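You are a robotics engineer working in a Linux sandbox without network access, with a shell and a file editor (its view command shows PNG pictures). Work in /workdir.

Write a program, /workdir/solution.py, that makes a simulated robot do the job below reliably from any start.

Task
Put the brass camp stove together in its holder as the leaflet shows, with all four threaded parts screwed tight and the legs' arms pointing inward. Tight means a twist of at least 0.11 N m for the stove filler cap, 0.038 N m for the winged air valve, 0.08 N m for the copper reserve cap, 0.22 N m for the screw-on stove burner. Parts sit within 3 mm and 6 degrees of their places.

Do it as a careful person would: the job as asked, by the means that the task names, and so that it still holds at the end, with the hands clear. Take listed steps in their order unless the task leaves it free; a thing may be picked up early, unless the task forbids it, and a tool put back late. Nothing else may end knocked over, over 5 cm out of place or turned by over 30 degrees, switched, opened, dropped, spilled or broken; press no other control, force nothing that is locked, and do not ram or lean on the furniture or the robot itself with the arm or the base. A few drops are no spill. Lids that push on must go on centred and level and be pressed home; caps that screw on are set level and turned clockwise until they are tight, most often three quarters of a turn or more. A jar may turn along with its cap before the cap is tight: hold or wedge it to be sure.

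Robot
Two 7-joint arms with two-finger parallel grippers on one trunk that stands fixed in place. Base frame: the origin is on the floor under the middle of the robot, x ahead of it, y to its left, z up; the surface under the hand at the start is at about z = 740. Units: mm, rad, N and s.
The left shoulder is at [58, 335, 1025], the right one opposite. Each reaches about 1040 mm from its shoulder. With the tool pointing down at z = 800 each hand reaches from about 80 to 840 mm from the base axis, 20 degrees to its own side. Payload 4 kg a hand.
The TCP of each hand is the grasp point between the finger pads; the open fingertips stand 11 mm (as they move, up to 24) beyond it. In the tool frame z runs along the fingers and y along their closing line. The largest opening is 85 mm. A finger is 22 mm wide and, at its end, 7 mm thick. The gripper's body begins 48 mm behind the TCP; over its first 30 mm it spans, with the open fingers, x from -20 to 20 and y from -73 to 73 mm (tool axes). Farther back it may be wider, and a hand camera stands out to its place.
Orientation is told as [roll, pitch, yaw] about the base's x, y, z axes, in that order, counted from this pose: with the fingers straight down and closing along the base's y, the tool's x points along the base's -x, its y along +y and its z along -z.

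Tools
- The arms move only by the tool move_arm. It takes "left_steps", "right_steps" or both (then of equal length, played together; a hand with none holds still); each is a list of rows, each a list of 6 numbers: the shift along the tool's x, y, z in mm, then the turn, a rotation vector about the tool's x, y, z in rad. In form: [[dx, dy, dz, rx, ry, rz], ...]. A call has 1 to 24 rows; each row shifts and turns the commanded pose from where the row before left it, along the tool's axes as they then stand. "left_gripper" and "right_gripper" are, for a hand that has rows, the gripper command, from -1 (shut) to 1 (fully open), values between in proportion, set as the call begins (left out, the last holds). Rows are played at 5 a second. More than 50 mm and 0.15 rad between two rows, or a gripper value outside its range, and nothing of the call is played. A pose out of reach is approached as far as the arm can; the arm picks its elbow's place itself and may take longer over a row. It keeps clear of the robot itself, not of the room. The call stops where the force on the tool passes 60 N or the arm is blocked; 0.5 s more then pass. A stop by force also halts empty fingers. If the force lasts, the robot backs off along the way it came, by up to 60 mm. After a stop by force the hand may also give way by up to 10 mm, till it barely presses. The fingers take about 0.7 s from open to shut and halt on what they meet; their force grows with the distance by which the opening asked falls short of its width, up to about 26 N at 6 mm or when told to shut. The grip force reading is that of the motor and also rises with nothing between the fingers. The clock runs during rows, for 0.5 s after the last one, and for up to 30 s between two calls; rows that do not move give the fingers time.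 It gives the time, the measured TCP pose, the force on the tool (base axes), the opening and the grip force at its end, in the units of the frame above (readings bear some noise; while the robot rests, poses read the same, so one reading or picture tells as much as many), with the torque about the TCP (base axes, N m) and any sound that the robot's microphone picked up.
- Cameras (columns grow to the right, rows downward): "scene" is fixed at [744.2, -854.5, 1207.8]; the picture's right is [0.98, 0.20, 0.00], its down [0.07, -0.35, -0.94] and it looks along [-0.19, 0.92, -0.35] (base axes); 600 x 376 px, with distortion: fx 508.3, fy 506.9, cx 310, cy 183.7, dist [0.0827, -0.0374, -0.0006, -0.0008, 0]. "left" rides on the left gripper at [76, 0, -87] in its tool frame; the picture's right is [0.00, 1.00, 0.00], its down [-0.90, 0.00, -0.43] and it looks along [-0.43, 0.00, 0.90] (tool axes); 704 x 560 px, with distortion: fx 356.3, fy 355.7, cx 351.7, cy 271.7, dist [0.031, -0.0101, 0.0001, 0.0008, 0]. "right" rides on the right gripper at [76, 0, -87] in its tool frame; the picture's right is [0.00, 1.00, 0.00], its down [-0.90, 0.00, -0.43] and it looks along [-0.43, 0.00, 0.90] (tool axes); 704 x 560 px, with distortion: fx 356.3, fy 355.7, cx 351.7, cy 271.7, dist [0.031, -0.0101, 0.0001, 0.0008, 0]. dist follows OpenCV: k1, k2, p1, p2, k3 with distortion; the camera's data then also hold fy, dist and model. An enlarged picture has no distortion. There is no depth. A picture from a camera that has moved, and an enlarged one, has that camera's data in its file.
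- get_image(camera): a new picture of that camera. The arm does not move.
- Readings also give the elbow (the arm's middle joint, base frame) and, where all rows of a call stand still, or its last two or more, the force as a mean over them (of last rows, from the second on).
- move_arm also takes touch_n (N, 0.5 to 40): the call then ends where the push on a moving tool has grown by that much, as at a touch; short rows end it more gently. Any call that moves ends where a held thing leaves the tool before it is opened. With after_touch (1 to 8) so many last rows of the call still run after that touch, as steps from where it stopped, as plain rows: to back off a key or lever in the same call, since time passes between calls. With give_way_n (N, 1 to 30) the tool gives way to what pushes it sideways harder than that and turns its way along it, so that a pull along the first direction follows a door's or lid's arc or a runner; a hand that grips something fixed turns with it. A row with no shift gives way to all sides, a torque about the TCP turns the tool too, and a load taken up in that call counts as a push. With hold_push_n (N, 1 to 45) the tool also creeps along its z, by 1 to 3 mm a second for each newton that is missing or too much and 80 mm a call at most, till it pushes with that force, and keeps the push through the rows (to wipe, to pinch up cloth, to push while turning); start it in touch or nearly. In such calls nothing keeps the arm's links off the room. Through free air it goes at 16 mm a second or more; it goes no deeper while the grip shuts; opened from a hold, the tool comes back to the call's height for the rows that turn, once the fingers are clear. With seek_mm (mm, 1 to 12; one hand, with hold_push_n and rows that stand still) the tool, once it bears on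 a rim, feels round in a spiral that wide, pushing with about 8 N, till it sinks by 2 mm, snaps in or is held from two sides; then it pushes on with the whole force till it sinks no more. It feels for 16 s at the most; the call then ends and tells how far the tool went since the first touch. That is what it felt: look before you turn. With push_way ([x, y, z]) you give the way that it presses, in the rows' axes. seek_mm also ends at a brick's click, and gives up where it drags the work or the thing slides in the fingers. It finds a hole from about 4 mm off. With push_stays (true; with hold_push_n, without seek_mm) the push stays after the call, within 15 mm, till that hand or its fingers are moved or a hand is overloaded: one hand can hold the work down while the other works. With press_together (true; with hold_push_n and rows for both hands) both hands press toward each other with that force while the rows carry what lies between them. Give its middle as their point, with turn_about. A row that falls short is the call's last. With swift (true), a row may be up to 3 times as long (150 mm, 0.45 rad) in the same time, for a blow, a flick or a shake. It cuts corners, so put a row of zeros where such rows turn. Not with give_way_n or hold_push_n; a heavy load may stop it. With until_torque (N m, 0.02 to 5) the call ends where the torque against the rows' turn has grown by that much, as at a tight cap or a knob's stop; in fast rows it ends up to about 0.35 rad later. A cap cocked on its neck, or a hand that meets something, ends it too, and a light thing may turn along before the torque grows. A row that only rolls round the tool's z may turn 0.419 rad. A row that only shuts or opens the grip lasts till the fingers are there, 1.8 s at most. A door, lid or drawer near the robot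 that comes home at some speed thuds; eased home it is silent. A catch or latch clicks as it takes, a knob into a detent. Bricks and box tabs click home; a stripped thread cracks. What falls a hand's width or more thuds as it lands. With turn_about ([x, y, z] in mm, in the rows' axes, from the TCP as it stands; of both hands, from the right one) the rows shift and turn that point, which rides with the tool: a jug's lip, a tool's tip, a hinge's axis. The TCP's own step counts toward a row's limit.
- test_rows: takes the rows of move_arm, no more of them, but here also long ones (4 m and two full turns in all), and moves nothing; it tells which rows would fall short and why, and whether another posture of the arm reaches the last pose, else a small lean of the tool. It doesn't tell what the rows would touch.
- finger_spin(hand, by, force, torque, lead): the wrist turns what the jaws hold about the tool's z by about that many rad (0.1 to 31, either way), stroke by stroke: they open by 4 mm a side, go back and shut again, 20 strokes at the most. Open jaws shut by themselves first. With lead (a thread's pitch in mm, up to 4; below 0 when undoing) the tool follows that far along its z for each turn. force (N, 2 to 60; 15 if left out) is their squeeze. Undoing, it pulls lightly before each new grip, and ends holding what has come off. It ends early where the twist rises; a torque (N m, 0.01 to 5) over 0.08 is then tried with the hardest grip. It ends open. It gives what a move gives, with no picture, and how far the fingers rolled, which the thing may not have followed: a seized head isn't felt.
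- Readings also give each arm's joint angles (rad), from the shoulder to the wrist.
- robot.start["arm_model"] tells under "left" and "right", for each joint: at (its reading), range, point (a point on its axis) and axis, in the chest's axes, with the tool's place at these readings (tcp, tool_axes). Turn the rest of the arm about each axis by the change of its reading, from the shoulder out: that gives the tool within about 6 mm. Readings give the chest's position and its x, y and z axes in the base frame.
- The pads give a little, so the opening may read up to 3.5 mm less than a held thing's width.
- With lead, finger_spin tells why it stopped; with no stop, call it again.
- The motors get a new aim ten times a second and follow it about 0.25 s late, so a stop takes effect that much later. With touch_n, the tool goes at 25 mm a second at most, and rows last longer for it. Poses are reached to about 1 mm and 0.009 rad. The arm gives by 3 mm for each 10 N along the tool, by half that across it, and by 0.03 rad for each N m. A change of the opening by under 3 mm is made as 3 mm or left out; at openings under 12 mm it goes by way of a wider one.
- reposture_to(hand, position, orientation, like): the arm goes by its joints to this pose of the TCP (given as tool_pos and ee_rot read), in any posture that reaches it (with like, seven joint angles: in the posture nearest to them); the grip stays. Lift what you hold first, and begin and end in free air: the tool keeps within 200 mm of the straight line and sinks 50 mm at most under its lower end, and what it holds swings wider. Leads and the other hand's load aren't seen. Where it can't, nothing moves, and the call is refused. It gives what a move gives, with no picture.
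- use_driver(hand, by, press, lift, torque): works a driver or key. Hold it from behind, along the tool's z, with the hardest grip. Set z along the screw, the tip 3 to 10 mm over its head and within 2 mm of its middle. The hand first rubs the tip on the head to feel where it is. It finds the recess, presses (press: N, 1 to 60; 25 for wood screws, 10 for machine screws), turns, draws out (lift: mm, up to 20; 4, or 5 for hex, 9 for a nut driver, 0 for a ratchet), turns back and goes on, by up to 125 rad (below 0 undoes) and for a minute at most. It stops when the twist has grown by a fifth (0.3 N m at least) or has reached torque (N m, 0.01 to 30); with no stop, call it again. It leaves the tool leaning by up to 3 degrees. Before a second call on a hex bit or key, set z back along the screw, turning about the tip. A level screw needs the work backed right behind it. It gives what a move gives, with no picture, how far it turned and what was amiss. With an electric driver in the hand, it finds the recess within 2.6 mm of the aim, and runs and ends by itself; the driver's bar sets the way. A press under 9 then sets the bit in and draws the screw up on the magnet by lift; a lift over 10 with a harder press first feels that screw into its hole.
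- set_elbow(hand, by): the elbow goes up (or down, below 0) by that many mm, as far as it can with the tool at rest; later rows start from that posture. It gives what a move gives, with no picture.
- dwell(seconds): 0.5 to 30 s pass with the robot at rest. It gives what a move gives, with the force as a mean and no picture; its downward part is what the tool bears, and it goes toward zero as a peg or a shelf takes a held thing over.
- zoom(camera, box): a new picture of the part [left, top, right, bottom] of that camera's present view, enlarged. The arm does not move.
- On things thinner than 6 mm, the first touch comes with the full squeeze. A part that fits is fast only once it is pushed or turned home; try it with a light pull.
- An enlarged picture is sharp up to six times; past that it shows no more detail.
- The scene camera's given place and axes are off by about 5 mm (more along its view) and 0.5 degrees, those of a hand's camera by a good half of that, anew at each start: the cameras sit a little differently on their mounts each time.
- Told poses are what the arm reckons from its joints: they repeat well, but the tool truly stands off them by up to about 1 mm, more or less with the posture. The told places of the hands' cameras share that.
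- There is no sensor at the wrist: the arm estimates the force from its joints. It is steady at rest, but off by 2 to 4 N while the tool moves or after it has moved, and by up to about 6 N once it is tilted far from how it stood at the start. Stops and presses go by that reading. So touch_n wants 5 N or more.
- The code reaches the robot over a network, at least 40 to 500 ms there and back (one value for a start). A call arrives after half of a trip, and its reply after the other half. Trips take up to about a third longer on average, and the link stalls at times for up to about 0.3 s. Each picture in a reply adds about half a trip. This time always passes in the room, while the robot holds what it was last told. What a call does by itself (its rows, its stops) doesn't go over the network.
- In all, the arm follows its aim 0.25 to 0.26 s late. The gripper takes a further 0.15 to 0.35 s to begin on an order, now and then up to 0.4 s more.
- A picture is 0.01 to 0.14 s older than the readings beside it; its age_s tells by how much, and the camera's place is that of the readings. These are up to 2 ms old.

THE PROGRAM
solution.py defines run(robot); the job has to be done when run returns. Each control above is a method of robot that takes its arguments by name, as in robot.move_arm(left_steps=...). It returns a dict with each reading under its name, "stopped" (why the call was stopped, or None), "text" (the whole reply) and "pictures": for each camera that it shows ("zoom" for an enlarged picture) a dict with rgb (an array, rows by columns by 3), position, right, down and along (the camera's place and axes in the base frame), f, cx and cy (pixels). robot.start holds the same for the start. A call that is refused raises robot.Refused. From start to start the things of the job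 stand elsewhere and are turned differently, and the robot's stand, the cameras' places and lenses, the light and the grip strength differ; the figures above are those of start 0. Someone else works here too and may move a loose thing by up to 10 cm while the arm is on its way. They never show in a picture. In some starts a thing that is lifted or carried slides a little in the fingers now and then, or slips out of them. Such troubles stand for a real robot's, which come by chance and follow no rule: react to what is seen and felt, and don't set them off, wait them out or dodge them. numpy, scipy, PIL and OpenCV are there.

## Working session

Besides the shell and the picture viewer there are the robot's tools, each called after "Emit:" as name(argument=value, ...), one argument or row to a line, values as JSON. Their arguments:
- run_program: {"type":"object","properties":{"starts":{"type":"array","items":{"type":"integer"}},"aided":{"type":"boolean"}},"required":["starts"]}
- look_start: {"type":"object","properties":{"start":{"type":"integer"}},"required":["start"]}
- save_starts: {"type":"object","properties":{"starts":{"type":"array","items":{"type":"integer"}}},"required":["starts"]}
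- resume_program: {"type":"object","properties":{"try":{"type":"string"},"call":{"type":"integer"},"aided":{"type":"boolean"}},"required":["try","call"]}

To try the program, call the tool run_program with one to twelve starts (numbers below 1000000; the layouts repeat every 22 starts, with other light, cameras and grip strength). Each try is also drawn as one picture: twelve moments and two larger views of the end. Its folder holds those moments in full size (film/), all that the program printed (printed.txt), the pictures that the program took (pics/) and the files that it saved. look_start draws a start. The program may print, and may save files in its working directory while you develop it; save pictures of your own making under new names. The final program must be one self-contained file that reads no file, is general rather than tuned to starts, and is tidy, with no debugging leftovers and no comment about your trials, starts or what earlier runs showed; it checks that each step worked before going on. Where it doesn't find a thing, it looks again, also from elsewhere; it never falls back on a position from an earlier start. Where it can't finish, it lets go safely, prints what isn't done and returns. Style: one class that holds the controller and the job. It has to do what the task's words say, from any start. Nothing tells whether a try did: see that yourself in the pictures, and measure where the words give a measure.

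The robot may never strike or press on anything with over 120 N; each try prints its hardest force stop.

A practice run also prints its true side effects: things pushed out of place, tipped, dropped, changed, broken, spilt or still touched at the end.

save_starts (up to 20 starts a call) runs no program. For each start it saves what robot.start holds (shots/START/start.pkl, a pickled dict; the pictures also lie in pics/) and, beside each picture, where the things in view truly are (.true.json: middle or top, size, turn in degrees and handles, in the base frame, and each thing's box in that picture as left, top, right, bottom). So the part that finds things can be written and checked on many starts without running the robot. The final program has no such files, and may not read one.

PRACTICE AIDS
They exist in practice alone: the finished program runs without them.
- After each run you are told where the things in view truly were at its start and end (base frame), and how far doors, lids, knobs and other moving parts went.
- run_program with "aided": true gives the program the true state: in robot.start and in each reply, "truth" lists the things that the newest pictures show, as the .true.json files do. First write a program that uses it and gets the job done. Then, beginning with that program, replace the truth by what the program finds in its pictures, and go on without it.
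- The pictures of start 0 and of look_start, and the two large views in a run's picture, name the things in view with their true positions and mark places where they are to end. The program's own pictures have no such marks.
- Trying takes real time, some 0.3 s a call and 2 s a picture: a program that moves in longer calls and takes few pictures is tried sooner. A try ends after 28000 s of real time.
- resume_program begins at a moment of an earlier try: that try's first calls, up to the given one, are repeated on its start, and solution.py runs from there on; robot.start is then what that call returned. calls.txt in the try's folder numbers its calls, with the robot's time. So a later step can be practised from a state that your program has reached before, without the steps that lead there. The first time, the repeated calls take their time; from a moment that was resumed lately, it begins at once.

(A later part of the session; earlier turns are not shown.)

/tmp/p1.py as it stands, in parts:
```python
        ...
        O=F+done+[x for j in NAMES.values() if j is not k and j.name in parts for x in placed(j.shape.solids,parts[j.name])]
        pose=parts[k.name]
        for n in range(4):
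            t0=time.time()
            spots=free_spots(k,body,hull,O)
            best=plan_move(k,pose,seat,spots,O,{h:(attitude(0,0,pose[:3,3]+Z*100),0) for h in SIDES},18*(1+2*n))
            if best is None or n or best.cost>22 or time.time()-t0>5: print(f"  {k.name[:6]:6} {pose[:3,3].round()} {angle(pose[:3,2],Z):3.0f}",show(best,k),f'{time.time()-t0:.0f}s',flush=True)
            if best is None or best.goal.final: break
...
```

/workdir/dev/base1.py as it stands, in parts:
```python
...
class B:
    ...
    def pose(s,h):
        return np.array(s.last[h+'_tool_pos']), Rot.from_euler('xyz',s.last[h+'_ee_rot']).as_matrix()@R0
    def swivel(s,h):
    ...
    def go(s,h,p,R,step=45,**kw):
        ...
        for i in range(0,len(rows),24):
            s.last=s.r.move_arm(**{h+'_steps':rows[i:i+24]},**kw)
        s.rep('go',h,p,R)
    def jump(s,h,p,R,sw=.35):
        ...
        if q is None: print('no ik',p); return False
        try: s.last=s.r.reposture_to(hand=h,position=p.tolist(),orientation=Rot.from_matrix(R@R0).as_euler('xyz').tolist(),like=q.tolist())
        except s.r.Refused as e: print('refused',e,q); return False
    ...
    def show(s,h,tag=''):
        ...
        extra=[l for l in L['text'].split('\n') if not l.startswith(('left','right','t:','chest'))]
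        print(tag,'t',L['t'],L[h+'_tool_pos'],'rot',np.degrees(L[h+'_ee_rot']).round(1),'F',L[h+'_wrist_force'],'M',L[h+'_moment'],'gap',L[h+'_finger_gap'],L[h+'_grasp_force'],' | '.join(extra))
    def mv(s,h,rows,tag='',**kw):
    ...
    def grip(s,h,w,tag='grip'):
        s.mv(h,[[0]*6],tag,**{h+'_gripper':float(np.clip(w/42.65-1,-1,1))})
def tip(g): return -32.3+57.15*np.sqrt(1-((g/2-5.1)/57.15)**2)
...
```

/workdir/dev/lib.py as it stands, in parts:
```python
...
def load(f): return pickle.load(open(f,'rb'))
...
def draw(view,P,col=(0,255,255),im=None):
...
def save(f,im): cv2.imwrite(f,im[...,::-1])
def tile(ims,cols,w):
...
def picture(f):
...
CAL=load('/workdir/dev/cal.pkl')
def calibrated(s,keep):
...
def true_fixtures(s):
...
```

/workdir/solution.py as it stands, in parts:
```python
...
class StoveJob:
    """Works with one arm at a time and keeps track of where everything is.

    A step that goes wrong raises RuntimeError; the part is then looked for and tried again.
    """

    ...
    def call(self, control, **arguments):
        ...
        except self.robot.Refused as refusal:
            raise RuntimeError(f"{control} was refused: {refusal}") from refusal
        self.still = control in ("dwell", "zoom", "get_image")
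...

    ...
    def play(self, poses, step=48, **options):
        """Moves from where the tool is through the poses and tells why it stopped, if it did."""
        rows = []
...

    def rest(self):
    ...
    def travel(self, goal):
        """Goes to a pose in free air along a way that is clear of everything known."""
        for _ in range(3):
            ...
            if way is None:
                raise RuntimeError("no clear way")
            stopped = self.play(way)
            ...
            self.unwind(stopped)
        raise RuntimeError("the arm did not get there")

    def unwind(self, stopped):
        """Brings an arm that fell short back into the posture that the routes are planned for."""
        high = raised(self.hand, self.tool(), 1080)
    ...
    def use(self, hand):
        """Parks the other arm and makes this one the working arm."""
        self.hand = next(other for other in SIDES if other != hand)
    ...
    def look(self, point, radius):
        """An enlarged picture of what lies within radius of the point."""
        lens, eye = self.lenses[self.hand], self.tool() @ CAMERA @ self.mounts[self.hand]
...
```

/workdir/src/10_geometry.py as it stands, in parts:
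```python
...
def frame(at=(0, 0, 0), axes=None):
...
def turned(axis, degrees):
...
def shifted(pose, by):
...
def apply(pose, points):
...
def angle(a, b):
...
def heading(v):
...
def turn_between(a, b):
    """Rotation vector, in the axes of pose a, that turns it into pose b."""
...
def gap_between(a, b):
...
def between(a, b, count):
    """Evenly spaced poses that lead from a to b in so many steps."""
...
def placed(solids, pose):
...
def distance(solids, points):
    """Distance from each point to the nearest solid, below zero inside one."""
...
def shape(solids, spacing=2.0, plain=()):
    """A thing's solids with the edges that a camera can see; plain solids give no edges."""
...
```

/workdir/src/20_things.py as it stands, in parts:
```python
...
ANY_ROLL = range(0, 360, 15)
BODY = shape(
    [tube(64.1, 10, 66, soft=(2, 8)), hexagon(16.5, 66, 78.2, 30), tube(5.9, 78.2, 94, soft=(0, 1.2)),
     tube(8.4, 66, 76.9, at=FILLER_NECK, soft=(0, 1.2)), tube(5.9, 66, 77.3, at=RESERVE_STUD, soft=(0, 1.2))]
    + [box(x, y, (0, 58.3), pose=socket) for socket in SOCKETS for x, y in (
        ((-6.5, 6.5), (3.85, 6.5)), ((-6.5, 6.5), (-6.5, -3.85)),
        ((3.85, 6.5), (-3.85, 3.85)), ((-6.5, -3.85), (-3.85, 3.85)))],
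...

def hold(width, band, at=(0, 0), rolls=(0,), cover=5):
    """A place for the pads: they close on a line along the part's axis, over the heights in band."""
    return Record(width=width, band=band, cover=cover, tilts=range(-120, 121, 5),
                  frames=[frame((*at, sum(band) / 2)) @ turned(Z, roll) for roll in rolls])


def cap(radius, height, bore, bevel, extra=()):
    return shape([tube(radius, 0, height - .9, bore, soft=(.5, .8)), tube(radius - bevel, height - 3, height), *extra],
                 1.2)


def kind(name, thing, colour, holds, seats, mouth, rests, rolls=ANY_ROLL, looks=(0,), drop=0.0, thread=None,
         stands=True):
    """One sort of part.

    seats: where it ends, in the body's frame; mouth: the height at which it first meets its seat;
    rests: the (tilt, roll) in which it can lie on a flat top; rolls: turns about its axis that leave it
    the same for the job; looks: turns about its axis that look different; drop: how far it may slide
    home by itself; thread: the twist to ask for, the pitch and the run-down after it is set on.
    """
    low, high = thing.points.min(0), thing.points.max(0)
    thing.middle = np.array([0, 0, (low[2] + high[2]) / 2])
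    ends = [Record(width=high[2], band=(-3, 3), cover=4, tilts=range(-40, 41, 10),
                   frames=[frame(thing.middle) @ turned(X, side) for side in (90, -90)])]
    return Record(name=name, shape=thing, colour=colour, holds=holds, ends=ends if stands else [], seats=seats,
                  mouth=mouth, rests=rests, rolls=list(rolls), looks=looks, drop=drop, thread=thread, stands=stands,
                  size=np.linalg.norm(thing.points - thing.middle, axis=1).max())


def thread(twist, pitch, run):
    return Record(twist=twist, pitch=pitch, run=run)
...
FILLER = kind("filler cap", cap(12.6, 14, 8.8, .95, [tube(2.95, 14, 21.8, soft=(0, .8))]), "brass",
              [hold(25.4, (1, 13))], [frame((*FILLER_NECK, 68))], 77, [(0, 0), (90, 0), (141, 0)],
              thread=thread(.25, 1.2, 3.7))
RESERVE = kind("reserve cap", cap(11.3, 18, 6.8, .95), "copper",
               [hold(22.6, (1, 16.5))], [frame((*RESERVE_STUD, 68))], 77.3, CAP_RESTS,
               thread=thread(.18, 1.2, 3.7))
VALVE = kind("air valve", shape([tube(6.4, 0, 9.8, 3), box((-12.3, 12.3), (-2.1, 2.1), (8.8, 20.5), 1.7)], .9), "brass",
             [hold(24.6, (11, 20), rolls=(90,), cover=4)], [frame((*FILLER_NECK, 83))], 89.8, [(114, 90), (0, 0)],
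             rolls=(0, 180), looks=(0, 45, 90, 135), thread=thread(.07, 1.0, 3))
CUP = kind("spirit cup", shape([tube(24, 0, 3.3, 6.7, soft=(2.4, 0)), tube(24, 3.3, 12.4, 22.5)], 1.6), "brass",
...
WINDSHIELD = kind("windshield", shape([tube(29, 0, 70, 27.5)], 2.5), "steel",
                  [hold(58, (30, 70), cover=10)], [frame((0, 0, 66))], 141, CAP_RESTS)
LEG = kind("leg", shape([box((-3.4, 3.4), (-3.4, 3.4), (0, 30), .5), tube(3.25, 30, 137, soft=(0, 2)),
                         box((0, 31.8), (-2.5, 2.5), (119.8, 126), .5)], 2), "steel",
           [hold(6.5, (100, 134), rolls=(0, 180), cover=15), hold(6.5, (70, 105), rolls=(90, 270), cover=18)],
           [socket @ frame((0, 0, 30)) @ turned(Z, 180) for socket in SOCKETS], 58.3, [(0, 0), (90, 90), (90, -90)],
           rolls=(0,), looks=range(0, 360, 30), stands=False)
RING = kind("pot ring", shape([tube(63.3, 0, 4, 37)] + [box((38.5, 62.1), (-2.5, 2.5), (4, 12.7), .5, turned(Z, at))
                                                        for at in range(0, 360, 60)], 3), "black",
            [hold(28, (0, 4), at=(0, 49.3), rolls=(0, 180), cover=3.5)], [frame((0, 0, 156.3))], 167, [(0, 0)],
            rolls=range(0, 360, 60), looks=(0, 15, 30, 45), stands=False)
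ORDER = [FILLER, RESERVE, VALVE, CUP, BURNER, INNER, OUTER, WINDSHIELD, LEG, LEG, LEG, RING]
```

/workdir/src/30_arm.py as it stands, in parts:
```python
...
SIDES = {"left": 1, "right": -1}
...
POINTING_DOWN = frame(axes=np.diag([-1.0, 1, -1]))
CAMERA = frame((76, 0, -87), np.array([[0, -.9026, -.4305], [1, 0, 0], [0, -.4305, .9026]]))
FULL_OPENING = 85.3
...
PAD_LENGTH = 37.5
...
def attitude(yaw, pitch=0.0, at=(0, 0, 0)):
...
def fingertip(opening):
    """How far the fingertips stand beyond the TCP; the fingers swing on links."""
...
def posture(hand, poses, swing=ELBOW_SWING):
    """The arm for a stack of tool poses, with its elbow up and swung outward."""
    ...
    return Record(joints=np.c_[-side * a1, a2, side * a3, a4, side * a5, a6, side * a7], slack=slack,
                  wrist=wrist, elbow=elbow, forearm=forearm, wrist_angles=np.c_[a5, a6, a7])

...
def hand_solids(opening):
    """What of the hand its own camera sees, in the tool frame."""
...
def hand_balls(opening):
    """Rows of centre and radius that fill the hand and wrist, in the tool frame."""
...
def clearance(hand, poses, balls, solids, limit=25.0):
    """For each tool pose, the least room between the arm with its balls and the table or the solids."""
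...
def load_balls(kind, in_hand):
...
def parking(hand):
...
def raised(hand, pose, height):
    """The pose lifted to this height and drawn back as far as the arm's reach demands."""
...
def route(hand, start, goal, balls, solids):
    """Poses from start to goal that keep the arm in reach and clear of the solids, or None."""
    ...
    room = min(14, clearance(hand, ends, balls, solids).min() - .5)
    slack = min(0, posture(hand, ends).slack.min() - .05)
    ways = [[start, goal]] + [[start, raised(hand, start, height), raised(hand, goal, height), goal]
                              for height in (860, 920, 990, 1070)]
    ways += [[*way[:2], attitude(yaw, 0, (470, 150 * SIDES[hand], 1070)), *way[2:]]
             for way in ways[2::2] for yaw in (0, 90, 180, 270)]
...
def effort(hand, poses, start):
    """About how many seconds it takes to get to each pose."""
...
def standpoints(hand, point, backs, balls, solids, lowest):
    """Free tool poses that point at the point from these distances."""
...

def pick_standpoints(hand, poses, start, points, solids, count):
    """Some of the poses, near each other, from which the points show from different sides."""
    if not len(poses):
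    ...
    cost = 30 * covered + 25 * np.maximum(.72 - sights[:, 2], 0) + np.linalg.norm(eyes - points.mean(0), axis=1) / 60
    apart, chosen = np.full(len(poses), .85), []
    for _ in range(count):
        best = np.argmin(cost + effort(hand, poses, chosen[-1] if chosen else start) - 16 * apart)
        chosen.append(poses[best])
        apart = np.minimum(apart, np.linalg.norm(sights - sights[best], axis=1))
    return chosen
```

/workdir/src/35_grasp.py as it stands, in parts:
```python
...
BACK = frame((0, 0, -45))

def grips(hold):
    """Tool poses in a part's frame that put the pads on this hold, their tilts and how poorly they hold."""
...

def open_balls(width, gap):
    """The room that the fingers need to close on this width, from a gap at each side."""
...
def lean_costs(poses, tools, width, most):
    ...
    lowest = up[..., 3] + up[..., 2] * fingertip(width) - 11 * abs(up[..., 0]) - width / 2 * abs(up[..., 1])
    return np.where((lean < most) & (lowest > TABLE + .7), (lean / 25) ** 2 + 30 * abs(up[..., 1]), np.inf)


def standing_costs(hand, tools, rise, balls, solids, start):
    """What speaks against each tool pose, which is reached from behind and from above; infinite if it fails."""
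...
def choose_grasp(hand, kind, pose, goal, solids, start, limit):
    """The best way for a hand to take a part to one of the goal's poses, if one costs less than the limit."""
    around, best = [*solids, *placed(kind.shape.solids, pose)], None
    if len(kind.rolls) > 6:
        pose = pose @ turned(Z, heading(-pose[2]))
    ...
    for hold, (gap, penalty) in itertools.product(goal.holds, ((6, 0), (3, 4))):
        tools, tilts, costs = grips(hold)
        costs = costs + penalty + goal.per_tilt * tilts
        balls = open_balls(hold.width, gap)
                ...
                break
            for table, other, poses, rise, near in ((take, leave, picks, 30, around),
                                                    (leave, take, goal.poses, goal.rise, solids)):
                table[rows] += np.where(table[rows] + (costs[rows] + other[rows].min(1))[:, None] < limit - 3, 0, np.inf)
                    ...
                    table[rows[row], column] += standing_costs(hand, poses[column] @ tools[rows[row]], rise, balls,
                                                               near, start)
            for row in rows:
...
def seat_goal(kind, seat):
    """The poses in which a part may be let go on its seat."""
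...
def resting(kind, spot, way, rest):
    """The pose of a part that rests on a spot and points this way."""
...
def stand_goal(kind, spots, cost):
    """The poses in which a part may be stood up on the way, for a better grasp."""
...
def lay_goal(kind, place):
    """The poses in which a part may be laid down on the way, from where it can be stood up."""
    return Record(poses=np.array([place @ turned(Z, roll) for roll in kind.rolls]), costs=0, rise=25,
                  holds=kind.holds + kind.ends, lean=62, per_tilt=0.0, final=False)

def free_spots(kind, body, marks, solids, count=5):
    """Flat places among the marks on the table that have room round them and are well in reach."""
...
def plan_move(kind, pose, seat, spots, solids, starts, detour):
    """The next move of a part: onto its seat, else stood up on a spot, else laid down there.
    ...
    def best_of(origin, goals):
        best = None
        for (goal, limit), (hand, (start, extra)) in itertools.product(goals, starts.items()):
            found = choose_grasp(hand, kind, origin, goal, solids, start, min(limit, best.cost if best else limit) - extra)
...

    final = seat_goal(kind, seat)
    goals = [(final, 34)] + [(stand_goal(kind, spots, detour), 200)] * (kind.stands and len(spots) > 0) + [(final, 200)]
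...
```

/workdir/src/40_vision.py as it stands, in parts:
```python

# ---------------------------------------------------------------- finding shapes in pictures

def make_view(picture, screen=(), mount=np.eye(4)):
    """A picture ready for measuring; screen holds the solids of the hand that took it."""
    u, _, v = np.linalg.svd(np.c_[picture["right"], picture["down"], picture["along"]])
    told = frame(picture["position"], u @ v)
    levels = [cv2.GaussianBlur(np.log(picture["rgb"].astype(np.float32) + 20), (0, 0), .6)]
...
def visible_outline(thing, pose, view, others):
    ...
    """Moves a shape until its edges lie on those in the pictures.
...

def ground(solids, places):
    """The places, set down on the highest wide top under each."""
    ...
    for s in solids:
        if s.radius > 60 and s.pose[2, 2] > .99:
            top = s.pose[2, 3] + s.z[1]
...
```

```bash
cd /workdir && cat > /tmp/v1.py <<'E'
exec(open('/workdir/dev/lib.py').read())
POSES=load('dev/poses.pkl'); ims=[]
for s in (1,11,0,7,13,14,15,16):
    V=calibrated(s,lambda l:l['tag']=='winged air valve'); P=POSES[s,'winged air valve']; O=true_fixtures(s)
    print(s,P[:3,3].round(),round(heading(P[:3,2])),'dist',distance(O,apply(P,VALVE.shape.points)).min().round(1))
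    ims.append(draw(V[0],visible_outline(VALVE.shape,P,V[0],O)[0][::3]))
save('/tmp/o.png',tile(ims,4,350))
E
python3 /tmp/v1.py
```

```text
1 [778.  54. 749.] -173 dist 41.6
11 [551. -84. 750.] -32 dist 13.4
0 [703. 130. 751.] -92 dist 35.4
7 [ 700. -276.  751.] 103 dist 25.0
13 [ 519. -208.  751.] -164 dist 51.8
14 [ 528. -140.  751.] -113 dist 33.4
15 [706. 167. 751.] 139 dist 22.0
16 [697. 146. 751.] -122 dist 42.8
```

View /tmp/o.png

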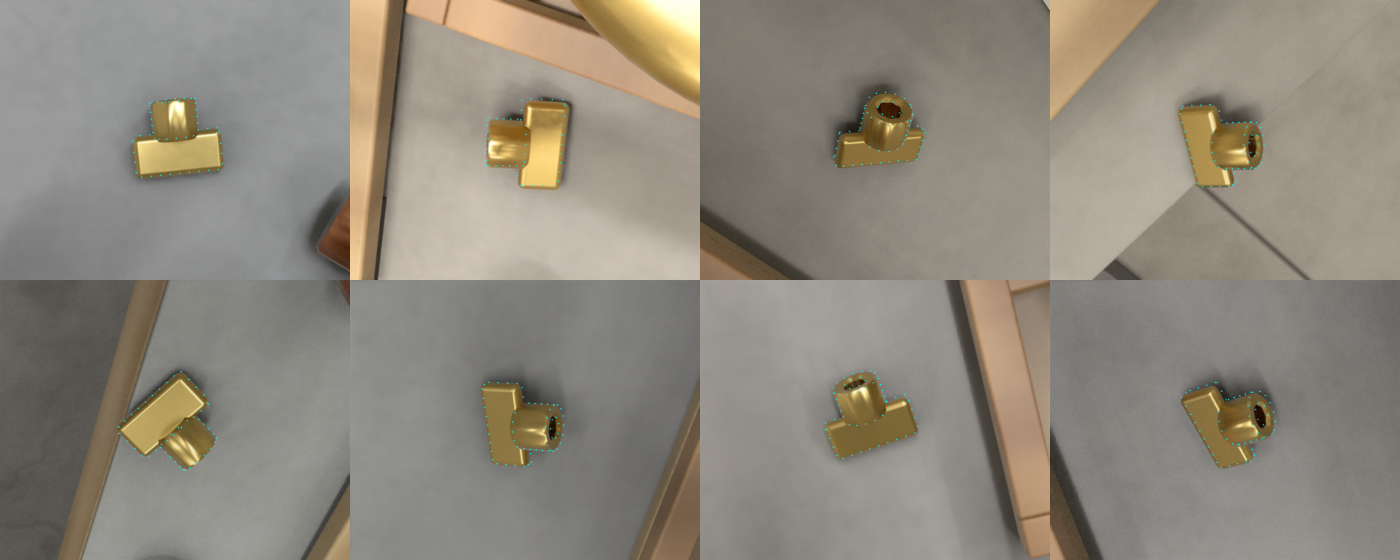

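```bash
cd /workdir && cat > /tmp/v2.py <<'E'
exec(open('/workdir/dev/lib.py').read())
POSES=load('dev/poses.pkl'); k=VALVE
for s in (1,11,0,5):
    body=CAL[s][0]; O=true_fixtures(s)+placed(FILLER.shape.solids,body@FILLER.seats[0])+placed(RESERVE.shape.solids,body@RESERVE.seats[0])+placed(WINDSHIELD.shape.solids,POSES[s,'stove windshield'])+placed(LEG.shape.solids,POSES[s,'stove leg'])
    g=seat_goal(k,body@k.seats[0]); print(s,body[:3,3])
    for b in (55,65,75,90,-55,-65,-75,-90):
      row=''
      for h in SIDES:
        T=g.poses@k.holds[0].frames[0]@turned(Y,b)@POINTING_DOWN@frame((0,0,5-24))
        sl=posture(h,T).slack; c=clearance(h,T,open_balls(24.6,6),O,5); cb=clearance(h,T@BACK,open_balls(24.6,6),O,5)
        row+=' '+''.join('.' if a<.02 else 'x' if d<.7 else 'b' if e<5 else 'O' for a,d,e in zip(sl,c,cb))
      print(f'{b:4d} cam {T[0,2,0]:4.1f}',row)
E
python3 /tmp/v2.py
```

```text
1 [565.95  57.03 749.  ]
  55 cam  0.8  OOOOO..OOOOOOO.......... ......OOOOOO..OOOOO.....
  65 cam  0.9  OOOO..O..OOOO........... .......bOOOO...OOOO.....
  75 cam  1.0  xxxx.Ox...OOO........... .......xx...OO.OOOO.....
  90 cam  1.0  .xxx.xx....O............ .......xx...OO.OOO......
 -55 cam -0.8  OO..........OOOOOO.xxOOO .OOOOOO...........xxxOOO
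 -65 cam -0.9  O...........xOOOOOx.xOOO .OOOOOO............xxOOO
 -75 cam -1.0  O...........xxxxOxx.xOOO OOOOOOO............xxOO.
 -90 cam -1.0  .............xxxxxx..xxx xxxxxx.............xxx..
11 [670.16 -50.14 749.  ]
  55 cam  0.8  ..OOOO.xbOOO............ ....OOOxbOO..OOOOO......
  65 cam  0.9  ..OOO..xxxO............. .....OOxxxO...OOOO......
  75 cam  1.0  ..xxO.b.xxO............. .....Obxx.....OOO.......
  90 cam  1.0  ..xx..O.xxO............. ......Ox...OO.OOO.......
 -55 cam -0.8  ..............OOOO.xxxOO OOOOOO..........OOOxxxO.
 -65 cam -0.9  ..............OOOO.xxxO. OOOOOO...........OOxxxO.
 -75 cam -1.0  ..............xxOOb.xxO. OOOOO............Obxxx..
 -90 cam -1.0  ..............xxxxx.xxx. xxxxx.............xxxx.x
0 [600.64  20.73 749.  ]
  55 cam  0.8  OOOOO..OOOOOO........... ......OOOOOO..OOOOO.....
  65 cam  0.9  .bOOO.b.xOOO............ ......bxxOO.O.OOOO......
  75 cam  1.0  .xxx..x..OOO............ ......xxx...O..OOO......
  90 cam  1.0  .xxx.xx...OO............ .......x....OO.OOO......
 -55 cam -0.8  O...........OOOOOO.xxOOO .OOOOOO...........xxxOOO
 -65 cam -0.9  .............bOOOOx.xOOO OOOOOO............xxxOO.
 -75 cam -1.0  .............xxxOxx.xOOO OOOOOO............xxxOO.
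 -90 cam -1.0  .............xxxxxx.xxxx xxxxxx.............xxx..
5 [439.76 -10.16 749.  ]
  55 cam  0.8  .OOOOOO.......OO........ .........OO.......OOOOOO
  65 cam  0.9  .OOOOO.................. .........O.........OOOOO
  75 cam  1.0  ..xxOO.................. .........b.........OOxx.
  90 cam  1.0  ...xx..x................ .................O..xx..
 -55 cam -0.8  ..OO.........OOOOOOx.... .....OOOOOOO.........OO.
 -65 cam -0.9  .............OOOOOx..... ......OOOOOO.........x..
 -75 cam -1.0  ..............xxOOO..... ......OOOxx..........x..
 -90 cam -1.0  ...............xxxxx.... .....xxxxx..............
```

```bash
cd /workdir && python3 - <<'E'
s=open('src/20_things.py').read()
a=s.index('def hold('); b=s.index('def cap(')
s=s[:a]+'''def hold(width, band, at=(0, 0), rolls=(0,), cover=5):
    """A place for the pads: they close on a line along the part's axis, over the heights in band."""
    return Record(width=width, band=band, cover=cover, tilts=range(-120, 121, 5), grips=None,
                  frames=[frame((*at, sum(band) / 2)) @ turned(Z, roll) for roll in rolls])


def end_hold(height):
    """The pads on the two ends of a round part that lies on its side."""
    return Record(width=height, band=(-3, 3), cover=4, tilts=[0], grips=None,
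                  frames=[frame((0, 0, height / 2)) @ turned(X, side) for side in (90, -90)])


'''+s[b:]
a=s.index('def kind('); b=s.index('def thread(')
s=s[:a]+'''def kind(name, thing, colour, holds, seats, mouth, rests, rolls=ANY_ROLL, looks=(0,), drop=0.0, thread=None,
         stands=True, spare=None):
    """One sort of part.

    seats: where it ends, in the body's frame; mouth: the height at which it first meets its seat;
    rests: the (tilt, roll) in which it can lie on a flat top; rolls: turns about its axis that leave it
    the same for the job; looks: turns about its axis that look different; drop: how far it may slide
    home by itself; thread: the twist to ask for, the pitch and the run-down after it is set on;
    stands: whether it can be stood on the table; spare: holds that only serve to lay it elsewhere.
    """
    thing.middle = np.array([0, 0, thing.points[:, 2].max() / 2])
    return Record(name=name, shape=thing, colour=colour, holds=holds, seats=seats, mouth=mouth, rests=rests,
                  rolls=list(rolls), looks=looks, drop=drop, thread=thread, stands=stands,
                  spare=[end_hold(2 * thing.middle[2])] if spare is None else spare,
                  size=np.linalg.norm(thing.points - thing.middle, axis=1).max())


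'''+s[b:]
s=s.replace("thread=thread(.07, 1.0, 3))","thread=thread(.07, 1.0, 3),\n             spare=[hold(12.8, (0, 8.5), rolls=(90,), cover=4)])")
s=s.replace("stands=False)","stands=False, spare=[])")
open('src/20_things.py','w').write(s)
s=open('src/35_grasp.py').read()
a=s.index('def grips'); b=s.index('def open_balls')
s=s[:a]+'''def grips(kind, hold):
    """Tool poses in a part's frame that put the pads on this hold, their tilts and how poorly they hold."""
    tip, tools, tilts, costs = fingertip(hold.width), [], [], []
    offsets = lattice(spread(12, 3), [0], np.arange(-8.0, 32) - tip)
    line = np.outer(np.arange(*hold.band, .5) + .25 - np.mean(hold.band), Z)
    pads = lattice(spread(11, 2.2), np.array([-1, 1]) * (hold.width / 2 + 1.5), tip - np.arange(0, PAD_LENGTH, 2.5))
    room = np.vstack([pads, lattice(spread(18, 3), spread(30, 5), [-44])])
    for tilt in hold.tilts:
        lean = turned(Y, tilt) @ POINTING_DOWN
        x, _, z = (line @ lean[:3, :3] - offsets[:, None]).T
        inside = np.min([11 - abs(x), tip - z, z - tip + PAD_LENGTH], axis=0)
        cover, firm = (np.clip(inside / margin, 0, 1).sum(0) / 2 for margin in (1.5, 4))
        good = np.flatnonzero(cover >= hold.cover)
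        good = good[distance(kind.shape.solids, apply(hold.frames[0] @ lean, room + offsets[good, None])).min(1) > .9]
        poor = 6 * hold.cover / firm[good] + abs(offsets[good, 0]) / 5 + (offsets[good, 2] + tip + 8) / 12
        for at in hold.frames:
            tools += [at @ lean @ frame(offset) for offset in offsets[good]]
            tilts += [abs(tilt)] * len(good)
            costs += list(poor)
    return np.array(tools), np.array(tilts), np.array(costs)


'''+s[b:]
s=s.replace("(lean / 25) ** 2 + 30","(lean / 28) ** 3 + 30")
s=s.replace("        tools, tilts, costs = grips(hold)\n","        tools, tilts, costs = hold.grips = hold.grips or grips(kind, hold)\n")
s=s.replace("    around, best = [*solids, *placed(kind.shape.solids, pose)], None\n","    best = None\n")
s=s.replace('''            for table, other, poses, rise, near in ((take, leave, picks, 30, around),
                                                    (leave, take, goal.poses, goal.rise, solids)):''','''            for table, other, poses, rise in ((take, leave, picks, 30), (leave, take, goal.poses, goal.rise)):''')
s=s.replace("near, start)","solids, start)").replace("kind.holds + kind.ends","kind.holds + kind.spare")
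s+='''

def grounded(kind, pose, solids):
    """The pose of a part, set exactly on the top that it seems to rest on."""
    points = apply(pose, kind.shape.points)
    above = (points - ground(solids, points))[:, 2]
    above = above[above > -4].min(initial=9)
    return shifted(pose, -Z * above * (abs(above) < 2.5))
'''
open('src/35_grasp.py','w').write(s)
s=open('/tmp/p1.py').read()
s=s.replace("pose=parts[k.name]\n","pose=grounded(k,parts[k.name],F)\n        if k is WINDSHIELD and pose[2,2]<0: pose=pose@frame((0,0,70))@turned(X,180)\n").replace("18*(1+2*n))","18*(1+2*(n and pose[2,2]>.9)))").replace("or n or best.cost>22","or best.cost>24")
open('/tmp/p1.py','w').write(s)
E
(python3 /tmp/p1.py 1 5 13 14 > /tmp/a.txt 2>&1 &  python3 /tmp/p1.py 11 15 16 > /tmp/b.txt 2>&1; wait); cat /tmp/a.txt /tmp/b.txt | cut -c1-150
```

```text
1 [566.  57. 749.]
  reserv [736.  -4. 751.]  89 l seat cost 103 w 23 gap 6 lean 32/60 tip [-1.5  0.   6.2] cam 0.5/-0.9 z 72 2s
  air va [778.  54. 751.] 115 r seat cost 140 w 25 gap 6 lean 30/85 tip [-0.   1.2  6.4] cam 0.5/-1.0 z 86 1s
  burner [ 430. -147.  749.]  71 l stage [ 518. -123.  740.] cost 35 w 38 gap 6 lean 36/35 tip [ 5.2  0.  31.4] cam 0.6/-0.6 z -9 1s
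  outer  [ 591. -262.  755.]  90 r stage [ 470. -123.  740.] cost 40 w 30 gap 6 lean 50/40 tip [-2.6  0.   8.2] cam -0.8/0.6 z -9 1s
5 [440. -10. 749.]
  air va [ 360. -299.  749.] 104 l stage [473. -46. 825.] cost 27 w 13 gap 6 lean 26/34 tip [ 0.  -1.4 -5.1] cam -0.4/-0.6 z 76 4s
  air va [473. -46. 825.] 114 r seat cost 144 w 25 gap 3 lean 29/85 tip [ 0.  -1.2  6.4] cam -0.5/1.0 z 86 4s
  burner [543.  14. 749.]  72 r stage [260. -82. 740.] cost 43 w 38 gap 6 lean 17/55 tip [ 6.6  0.  37.8] cam 0.3/-0.8 z -9 6s
13 [565.  56. 749.]
  air va [ 519. -208.  751.] 116 r seat cost 141 w 25 gap 6 lean 31/85 tip [-0.  -1.2  6.4] cam -0.5/1.0 z 86 0s
  burner [ 833. -132.  749.]  73 r seat cost 116 w 38 gap 6 lean 29/65 tip [-1.1  0.  31.6] cam -0.1/0.9 z 86 3s
14 [601. -49. 749.]
  filler [840. -92. 740.]   0 r stage [565. -37. 815.] cost 34 w 25 gap 6 lean 20/20 tip [0.7 0.  5.1] cam -0.3/-0.3 z 66 1s
  reserv [ 684. -108.  751.]  88 r seat cost 111 w 23 gap 3 lean 31/60 tip [ 0.  -0.   8.7] cam 0.4/-0.9 z 72 1s
  air va [ 528. -140.  751.] 115 r seat cost 117 w 25 gap 6 lean 45/70 tip [-0.   1.2  6.4] cam -0.7/0.9 z 86 0s
  burner [ 595. -335.  749.]  71 r stage [ 457. -157.  740.] cost 36 w 38 gap 6 lean 31/40 tip [-3.9  0.  34.2] cam -0.5/0.6 z -9 1s
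11 [670. -50. 749.]
  air va [ 512. -146.  750.] 114 l seat cost 111 w 25 gap 6 lean 49/65 tip [-0.   2.   6.5] cam -0.8/0.9 z 86 0s
  burner [ 966. -167.  746.]  71 r seat cost 40 w 38 gap 6 lean 61/10 tip [-5.6  0.  35.7] cam 0.9/-0.2 z 86 2s
  leg    [460. -19. 758.]   2 r seat cost 27 w 6 gap 6 lean 10/10 tip [ -3.   -0.  100.3] cam 0.2/0.2 z 30 13s
  leg    [460. -19. 758.]   2 r seat cost 16 w 6 gap 6 lean 2/0 tip [  0.   0. 100.] cam 0.0/0.0 z 30 5s
15 [636.  56. 749.]
  filler [854. -26. 752.]   1 r stage [576. -88. 740.] cost 35 w 25 gap 6 lean 29/30 tip [ 7.2 -0.   6.5] cam -0.5/-0.5 z -9 1s
  reserv [798.  35. 752.]   1 l seat cost 31 w 23 gap 6 lean 16/15 tip [1.3 0.  3.9] cam -0.3/-0.3 z 72 1s
  air va [706. 167. 751.] 116 l seat cost 162 w 25 gap 3 lean 26/90 tip [ 0.  -2.   6.5] cam -0.4/1.0 z 86 0s
  burner [ 739. -268.  749.]  72 r seat cost 99 w 38 gap 6 lean 7/65 tip [-5.1 -0.  33.1] cam -0.1/0.9 z 86 4s
  outer  [ 808. -146.  753.]   2 r seat cost 26 w 30 gap 6 lean 11/10 tip [-0.2 -0.  12.2] cam -0.2/-0.2 z 117 2s
16 [565.  56. 749.]
  air va [ 539. -112.  750.] 114 r seat cost 112 w 25 gap 6 lean 49/65 tip [-0.   2.   6.5] cam -0.8/0.9 z 86 0s
  burner [414. -14. 749.]  71 l stage [ 517. -112.  740.] cost 38 w 38 gap 6 lean 21/50 tip [ 4.6  0.  34.9] cam 0.4/-0.8 z -9 1s
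```

```bash
cd /workdir && python3 - <<'E'
s=open('src/35_grasp.py').read()
a=s.index('    final = seat_goal(kind, seat)'); b=s.index('def grounded')
s=s[:a]+'''    final, standing = seat_goal(kind, seat), kind.stands and len(spots) > 0
    goals = [(final, 34), *([(stand_goal(kind, spots, detour), 200)] if standing else []), (final, 200)]
    best = best_of(pose, goals)
    lying_rest = min(kind.rests, key=lambda rest: abs(rest[0] - 90))
    for spot, way in itertools.product(spots[:3] if standing else [], (180, 130, 230)):
        limit = (best.cost if best else 250) - detour - 20
        if limit < 45:
            break
        place = resting(kind, spot, way, lying_rest)
        onward = best_of(place, [(goal, min(most, limit)) for goal, most in goals[1:]])
        laying = onward and best_of(pose, [(lay_goal(kind, place), limit + 20 - onward.cost)])
        if laying:
            return laying
    return best


def twisting_grasps(hand, kind, pose, solids):
    """Upright tool poses all round a screwed part that are free down to its seat, with the deepest hold."""
    hold = kind.holds[0]
    for depth in range(hold.band[0], hold.band[1] - hold.cover):
        tools = np.array([frame(pose[:3, 3] + Z * (depth + fingertip(hold.width))) @ attitude(yaw) for yaw in ANY_ROLL])
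        if clearance(hand, shifted(tools, -Z * kind.thread.run), open_balls(hold.width, 5), solids).min() > 1.5:
            return tools
    return None


'''+s[b:]
open('src/35_grasp.py','w').write(s)
s=open('src/40_vision.py').read()
s=s.replace("if s.radius > 60 and s.pose[2, 2] > .99:","if s.radius > 100 and s.pose[2, 2] > .99:")
s=s.replace("def make_view(picture, screen=(), mount=np.eye(4)):","def make_view(picture, screen=(), mount=np.eye(4), offset=np.zeros(3)):").replace('told = frame(picture["position"], u @ v)','told = frame(picture["position"] + offset, u @ v)')
open('src/40_vision.py','w').write(s)
s=open('src/30_arm.py').read()
s=s.replace('''    slack = min(0, posture(hand, ends).slack.min() - .05)
''','''    slack = min(0, posture(hand, ends).slack.min() - .05)
    if clearance(hand, ends[1:], balls, solids)[0] < 0:
        return None
''')
s=s.replace('''    apart, chosen = np.full(len(poses), .85), []
    for _ in range(count):
        best = np.argmin(cost + effort(hand, poses, chosen[-1] if chosen else start) - 16 * apart)
        chosen.append(poses[best])
        apart = np.minimum(apart, np.linalg.norm(sights - sights[best], axis=1))
''','''    sights = np.c_[sights, twist * poses[:, :3, 0]]
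    apart, chosen = np.full(len(poses), .85 + twist), []
    for _ in range(count):
        best = np.argmin(cost + effort(hand, poses, chosen[-1] if chosen else start) - 16 * apart)
        chosen.append(poses[best])
        apart = np.minimum(apart, np.linalg.norm(sights - sights[best], axis=1))
''').replace("def pick_standpoints(hand, poses, start, points, solids, count):\n    \"\"\"Some of the poses, near each other, from which the points show from different sides.\"\"\"","def pick_standpoints(hand, poses, start, points, solids, count, twist=0.0):\n    \"\"\"Some poses near each other that show the points from different sides; with twist, differently turned.\"\"\"")
open('src/30_arm.py','w').write(s)
E
cat > src/50_job.py <<'E'


# ---------------------------------------------------------------- the job

class StoveJob:
    """Works with one arm at a time and keeps track of where everything is.

    A step that goes wrong raises RuntimeError; the part is then looked for and tried again.
    """

    def __init__(self, robot):
        self.robot, self.reply = robot, dict(robot.start)
        self.hand, self.still, self.held = "left", True, None
        self.lenses = {hand: robot.start["pictures"][hand] for hand in SIDES}
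        self.mounts = {hand: np.eye(4) for hand in SIDES}
        self.offsets = {hand: np.zeros(3) for hand in SIDES}
        self.whites = {hand: np.zeros(3) for hand in SIDES}
        self.body, self.fixtures, self.marks = None, [], []
        self.parts = [Record(kind=kind, seat=kind.seats[ORDER[:i].count(kind)], pose=None, done=False)
                      for i, kind in enumerate(ORDER)]

    # ------------------------------------------------------------ moving

    def call(self, control, **arguments):
        try:
            self.reply.update(getattr(self.robot, control)(**arguments))
        except self.robot.Refused as refusal:
            raise RuntimeError(f"{control} was refused: {refusal}") from refusal
        self.still = control in ("dwell", "zoom")
        if self.held and self.opening() < self.held.width - 4.5:
            name, self.held.pose, self.held = self.held.kind.name, self.tool() @ self.held.in_hand, None
            raise RuntimeError(f"the {name} slipped out of the fingers")
        return self.reply["stopped"]

    def tool(self):
        axes = Rotation.from_euler("xyz", self.reply[self.hand + "_ee_rot"]).as_matrix()
        return frame(self.reply[self.hand + "_tool_pos"] + self.offsets[self.hand], axes) @ POINTING_DOWN

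    def opening(self):
        return float(np.clip(self.reply[self.hand + "_finger_gap"], 0, FULL_OPENING))

    def rows(self, rows, **options):
        return self.call("move_arm", **{self.hand + "_steps": np.array(rows, float).tolist()}, **options)

    def play(self, poses, step=48, **options):
        """Moves from where the tool is through the poses and tells why it stopped, if it did."""
        rows = []
        for start, goal in zip([self.tool(), *poses], poses):
            count = int(max(gap_between(start, goal) / step, np.linalg.norm(turn_between(start, goal)) / .145)) + 1
            way = between(start, goal, count)
            rows += [[*(np.linalg.inv(a) @ b)[:3, 3], *turn_between(a, b)] for a, b in zip(way, way[1:])]
        for first in range(0, len(rows), 24):
            if self.rows(rows[first:first + 24], **options):
                break
        return self.reply["stopped"]

    def settle(self, goal):
        """Takes out what is left between the tool and a pose that it has nearly reached."""
        for _ in range(3):
            if gap_between(self.tool(), goal) < .3 and np.linalg.norm(turn_between(self.tool(), goal)) < .005:
                break
            self.play([goal], 5)

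    def grip(self, opening):
        opening = min(opening, FULL_OPENING)
        if abs(opening - self.opening()) > 2:
            self.rows([np.zeros(6)], **{self.hand + "_gripper": 2 * opening / FULL_OPENING - 1})

    def obstacles(self, *but):
        solids = [*self.fixtures, *(placed(BODY.solids, self.body) if self.body is not None else [])]
        for part in self.parts:
            if part.pose is not None and not any(part is other for other in (self.held, *but)):
                solids += placed(part.kind.shape.solids, part.pose)
        return solids

    def balls(self):
        balls = hand_balls(self.opening())
        return np.vstack([balls, load_balls(self.held.kind, self.held.in_hand)]) if self.held else balls

    def travel(self, goal):
        """Goes to a pose in free air along a way that is clear of everything known."""
        for _ in range(3):
            way = route(self.hand, self.tool(), goal, self.balls(), self.obstacles())
            if way is None:
                raise RuntimeError("no clear way")
            self.play(way)
            if gap_between(self.tool(), goal) < 6 and np.linalg.norm(turn_between(self.tool(), goal)) < .04:
                return
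            self.unwind()
        raise RuntimeError("the arm did not get there")

    def unwind(self):
        """Brings an arm that fell short back into the posture that the routes are planned for."""
        self.play([raised(self.hand, self.tool(), 1080)])
        goal = parking(self.hand)
        self.call("reposture_to", hand=self.hand, position=goal[:3, 3].tolist(),
                  orientation=Rotation.from_matrix((goal @ POINTING_DOWN)[:3, :3]).as_euler("xyz").tolist(),
                  like=posture(self.hand, goal[None]).joints[0].tolist())

    def use(self, hand):
        """Parks the other arm and makes this one the working arm."""
        self.hand = next(other for other in SIDES if other != hand)
        if gap_between(self.tool(), parking(self.hand)) > 30:
            self.travel(parking(self.hand))
        self.hand = hand

    # ------------------------------------------------------------ looking

    def snap(self, box):
        if not self.still:
            self.call("dwell", seconds=.5)
        self.call("zoom", camera=self.hand, box=[int(round(v)) for v in box])
        screen = placed(hand_solids(self.opening()), self.tool())
        view = make_view(self.reply["pictures"]["zoom"], screen, self.mounts[self.hand], self.offsets[self.hand])
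        view.white, view.hand = self.whites[self.hand], self.hand
        return view

    def look(self, point, radius):
        """An enlarged picture of what lies within radius of the point."""
        lens, eye = self.lenses[self.hand], self.tool() @ CAMERA @ self.mounts[self.hand]
        p = apply(np.linalg.inv(eye), point)
        size = np.array(lens["rgb"].shape[1::-1])
        half = size * np.clip(radius * lens["f"] / max(p[2], 50) / size[1], 1 / 12, 1 / 2)
        corner = np.clip(p[:2] / max(p[2], 50) * lens["f"] + (lens["cx"], lens["cy"]) - half, 0, size - 2 * half)
        return self.snap([*corner, *(corner + 2 * half)])

    def look_round(self, points, radius, backs, count, but=(), lowest=0, twist=0.0):
        """Yields pictures of the points from several sides."""
        poses = standpoints(self.hand, points.mean(0), backs, self.balls(), self.obstacles(), lowest)
        for pose in pick_standpoints(self.hand, poses, self.tool(), points, self.obstacles(*but), count, twist):
            self.travel(pose)
            yield self.look(points.mean(0), radius)

    def calibrate(self, hand):
        """Learns from the stove's body how this hand's camera sits and what grey looks like in it."""
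        self.use(hand)
        points = apply(self.body, [(0, 0, 100), (30, 0, 80), (-30, 0, 80)])
        views = list(self.look_round(points, 105, (110, 170, 260), 4, lowest=925, twist=.8))
        body = self.body
        for _ in range(2):
            body, self.mounts[hand] = calibrate(views, body)
        return body

    def handiest(self, point):
        """The hand that gets at a point best; the working one keeps the turn unless the other is much better."""
        def ease(hand):
            return min(posture(hand, attitude(0, 0, point + Z * 60)[None]).span_room[0], .7) + .45 * (hand == self.hand)
        return max(SIDES, key=ease)

    def inspect(self, part, pose):
        """Looks closely at where a part should be and gives its pose, if it is there."""
        kind, middle = part.kind, apply(pose, part.kind.shape.middle)
        self.use(self.handiest(middle))
        points = middle + lattice((-.4, .4), (-.4, .4), [.2]) * kind.size
        views, others = [], self.obstacles(part)
        for view in self.look_round(points, kind.size + 22, (kind.size + 85, kind.size + 140), 3, [part]):
            views.append(view)
            if len(views) > 1:
                found = closest_fit(kind, pose, views, others)
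                if found.score > (.45 if len(views) < 3 else .27):
                    return found.pose
        return None

    def refit_body(self, views):
        """Follows the body, which can shift in its holder, with all that is mounted on it."""
        others = [s for part in self.parts if part.pose is not None for s in placed(
            part.kind.shape.solids, self.tool() @ part.in_hand if part is self.held else part.pose)]
        found = fit(BODY, self.body, views, (2, 2, 1, .15, .15, 2), (1.5, 1, .6, .4, .3), others)
        if found.share > .2 and found.count > 40:
            moved = found.pose @ np.linalg.inv(self.body)
            self.body = found.pose @ frame(axes=found.pose[:3, :3].T @ turned(Z, heading(found.pose[:3, 0]))[:3, :3])
            for part in self.parts:
                if part.done:
                    part.pose = moved @ part.pose
        return found

    def refit_held(self, view):
        """Measures how the held part sits between the fingers."""
        part, tool = self.held, self.tool()
        found = held_fit(part.kind, tool, part.in_hand, view)
        if found.share > .25:
            part.in_hand = np.linalg.inv(tool) @ found.pose
        return found

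    # ------------------------------------------------------------ handling

    def plan(self, part, detour):
        solids = self.obstacles(part)
        spots = free_spots(part.kind, self.body, np.array(self.marks), solids)
        starts = {hand: (self.tool(), 0) if hand == self.hand else (attitude(0, 0, part.pose[:3, 3] + Z * 100), 8)
                  for hand in SIDES}
        move = plan_move(part.kind, grounded(part.kind, part.pose, self.fixtures), self.body @ part.seat, spots,
                         solids, starts, detour)
        if move is None:
            raise RuntimeError(f"no way to take hold of the {part.kind.name}")
        return move

    def reach_for(self, part, tool, opening):
        """Brings the open fingers round a part, after a last look at it, and gives the corrected tool pose."""
        kind = part.kind
        self.grip(min(opening, self.opening()))
        self.travel(tool @ BACK)
        self.grip(opening)
        view = self.look(apply(part.pose, kind.shape.middle), kind.size + 14)
        found = fit(kind.shape, part.pose, [view], (2, 2, .6, .3, .3, 2 * (len(kind.rolls) < 7 or part.pose[2, 2] < .9)),
                    (1.2, .8, .5, .3, .25), self.obstacles(part))
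        if found.share < .25 or gap_between(found.pose, part.pose) > 4:
            raise RuntimeError(f"the {kind.name} is no longer where it was")
        tool, part.pose = found.pose @ np.linalg.inv(part.pose) @ tool, found.pose
        self.play([tool @ frame((0, 0, -30))], 10)
        self.play([tool], 4, touch_n=7)
        if gap_between(self.tool(), tool) > 3:
            self.play([tool @ BACK], 15)
            raise RuntimeError(f"the fingers met something on the way to the {kind.name}")
        self.settle(tool)
        return tool

    def pick(self, part, move):
        """Takes hold of a part and lifts it."""
        self.use(move.hand)
        part.pose = grounded(part.kind, part.pose, self.fixtures)
        tool = self.reach_for(part, move.tool, move.width + 2 * move.gap)
        tips = apply(tool, lattice((-11, 11), (-move.width / 2, move.width / 2), [fingertip(move.width)]))
        if move.width < 30 and (tips - ground(self.fixtures, tips))[:, 2].min() < 2 and part.pose[2, 2] < .9:
            if self.play([shifted(tool, -Z * 5)], .7, touch_n=5):
                self.play([shifted(self.tool(), Z * 1.2)])
        self.grip(0)
        if not -4 < self.opening() - move.width < 2:
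            self.let_go(move.width + 2 * move.gap)
            raise RuntimeError(f"the fingers did not close on the {part.kind.name} as they should")
        part.in_hand, part.width = np.linalg.inv(move.end) @ move.place, move.width
        part.in_hand = part.in_hand @ nearest_roll(part.kind, np.linalg.inv(self.tool() @ part.in_hand) @ part.pose)
        self.held = part
        self.play([shifted(self.tool(), Z * 32)], 10)

    def let_go(self, opening):
        """Opens the fingers and draws them back."""
        if self.held:
            self.held.pose, self.held = self.tool() @ self.held.in_hand, None
        self.grip(opening)
        self.play([self.tool() @ BACK], 15)

    def holding(self, move, place):
        """The tool pose that brings the held part to a place, turned about its axis as the move had it."""
        tool = place @ np.linalg.inv(self.held.in_hand)
        if self.held.kind.thread or len(self.held.kind.rolls) > 2 or not move.goal.final:
            rolls = range(0, 360, 3) if self.held.kind.thread and move.goal.final else self.held.kind.rolls
            tools = [place @ turned(Z, roll) @ np.linalg.inv(self.held.in_hand) for roll in rolls]
            tool = min(tools, key=lambda each: np.linalg.norm(turn_between(each, move.end)))
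        return tool

    def put_aside(self, move):
        """Sets the held part down on the table, for a better grasp."""
        self.refit_held(self.look(apply(self.tool() @ self.held.in_hand, self.held.kind.shape.middle),
                                  self.held.kind.size + 12))
        tool = self.holding(move, move.place)
        self.travel(shifted(tool, Z * 25))
        self.play([shifted(tool, Z * 5)], 10, touch_n=7)
        self.play([shifted(tool, -Z * 4)], .8, touch_n=5)
        self.let_go(move.width + 2 * move.gap)

    def put_on(self, move):
        """Sets the held part on its seat."""
        part, kind = self.held, self.held.kind
        on_body = np.linalg.inv(self.body) @ move.place
        self.travel(shifted(self.holding(move, move.place), Z * move.goal.rise))
        middle = apply(self.tool() @ part.in_hand, kind.shape.middle)
        view = self.look((2 * middle + self.body[:3, 3] + Z * 66) / 3, 75)
        self.refit_held(view)
        self.refit_body([view])
        tool = self.holding(move, self.body @ on_body)
        above = shifted(tool, Z * (kind.mouth + 3 - on_body[2, 3]))
        self.play([above], 10, touch_n=7)
        self.settle(above)
        self.play([shifted(tool, -Z * 3)], 2 if move.goal.rise < 40 else 4, touch_n=5)
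        if self.tool()[2, 3] - tool[2, 3] > 1.5:
            self.rows(np.zeros((3, 6)), hold_push_n=8, seek_mm=3, push_way=(-self.tool()[2, :3]).tolist())
        self.let_go(move.width + 2 * move.gap)

    def screw(self, part):
        """Turns a part that sits on its thread clockwise until it is tight."""
        kind, width = part.kind, part.kind.holds[0].width
        self.use(self.handiest(part.pose[:3, 3]))
        tools = twisting_grasps(self.hand, kind, part.pose, self.obstacles(part))
        if tools is None:
            raise RuntimeError(f"no room to turn the {kind.name}")
        part.pose = frame(part.pose[:3, 3]) @ turned(Z, heading(part.pose[:3, 0]))
        if kind is VALVE:
            tools = np.array([frame(tools[0, :3, 3]) @ attitude(heading(part.pose[:3, 1]) + way) for way in (0, 180)])
        twists = posture(self.hand, tools).wrist_angles[:, 2]
        tool = tools[np.argmin(abs(twists + 1.3) + effort(self.hand, tools, self.tool()) / 4)]
        tool = self.reach_for(part, tool, width + 10)
        stops = 0
        for _ in range(16):
            twist = posture(self.hand, self.tool()[None]).wrist_angles[0, 2]
            stroke, pace = (2.4 - twist, .25) if not stops else (.6, .05)
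            count = int(np.ceil(stroke / pace))
            self.grip(0)
            stopped = self.rows([(0, 0, 0, 0, 0, stroke / count)] * count, until_torque=kind.thread.twist, hold_push_n=5)
            stops = stops + 1 if stopped else 0
            self.grip(width + 10)
            if stops == 2:
                break
            now = frame((*tool[:2, 3], max(self.tool()[2, 3], tool[2, 3] - kind.thread.run - 2))) \
                @ attitude(heading(-self.tool()[:3, 0]))
            twist = posture(self.hand, now[None]).wrist_angles[0, 2]
            back = (np.pi if kind is VALVE else twist + 2.4) * (twist > 1.5 or not stops and twist > .8)
            self.settle(now)
            if back:
                self.rows([(0, 0, 0, 0, 0, -back / 12)] * 12)
                self.settle(now @ turned(Z, -np.degrees(back)))
        self.play([self.tool() @ BACK], 15)
        if stops < 2:
            raise RuntimeError(f"the {kind.name} does not get tight")

    def misfit(self, part):
        """How far a part is from its seat: sideways and upward (mm), tilted and turned (degrees)."""
        off = np.linalg.inv(self.body @ part.seat) @ part.pose
        period = 360 / len(part.kind.rolls) if part.kind in (LEG, RING) else 1e-6
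        return (np.linalg.norm(apply(off, part.kind.shape.middle)[:2]), off[2, 3], angle(off[:3, 2], Z),
                abs((heading(off[:3, 0]) + period / 2) % period - period / 2))

    def mount(self, part):
        """Brings one part onto its seat and tightens it, checking after every move."""
        kind, stood, tight = part.kind, 0, not part.kind.thread
        for _ in range(14):
            try:
                self.checkpoint(part)
                pose = self.inspect(part, part.pose)
                if pose is None:
                    raise LookupError("lost")
                part.pose = pose
                aside, above, tilt, turn = self.misfit(part)
                if aside < 2.6 and above < 2.5 + (0 if tight else kind.thread.run) and tilt < 5 and turn < 5:
                    if tight:
                        part.done = True
                        return
                    self.screw(part)
                    part.pose, tight = shifted(part.pose, -Z * above), True
                    continue
                move = self.plan(part, 18 * (1 + 2 * stood))
                self.pick(part, move)
                if move.goal.final:
                    self.put_on(move)
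                else:
                    stood += move.place[2, 2] > .9
                    self.put_aside(move)
            except RuntimeError as setback:
                print(f"{kind.name}: {setback}")
                raise
E
python3 - <<'E'
s=open('/workdir/src/30_arm.py').read()
s=s.replace("wrist=wrist, elbow=elbow,","span_room=(731 - span) / 100, wrist=wrist, elbow=elbow,")
open('/workdir/src/30_arm.py','w').write(s)
s=open('/workdir/src/40_vision.py').read()
a=s.index('def ground(')
s=s[:a]+'''def closest_fit(kind, pose, views, others):
    """The pose of a part in close pictures: as expected if that fits well, else any way it may lie there."""
    found = best_fits(kind, [Record(pose=pose)], views, 2, others)
    shifts = lattice(spread(12, 2), spread(12, 2), spread(6, 2))
    middle = frame(apply(pose, kind.shape.middle))
    leaning = [(tilt, roll) for tilt in np.linspace(0, 180, 9)[1:-1] for roll in (kind.looks if kind is VALVE else [0])]
    for rests, step in ((kind.rests, np.clip(340 / kind.size, 5, 22)), (leaning, 22)):
        if found[0].score < .5:
            poses = [middle @ turn for turn in lying(kind, rests, step)]
            found += best_fits(kind, search(kind.shape, poses, shifts, views, 2, others, 5), views, 2, others)
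            found.sort(key=lambda each: -each.score)
    return found[0]


def held_fit(kind, tool, in_hand, view):
    """The pose of a part between the fingers, where it can only slide and turn along the pads."""
    return fit(kind.shape, tool @ in_hand, [view], (1, .3, 2, .3, 3, 1), (1.2, .8, .5, .3, .25), axes=tool[:3, :3])


def nearest_roll(kind, off):
    """The turn about a part's axis that comes nearest to this small or symmetric difference."""
    return turned(Z, heading(off[:3, 0] + np.cross(off[:3, 1], Z)))


'''+s[a:]
open('/workdir/src/40_vision.py','w').write(s)
E
```

```text
(no output)
```

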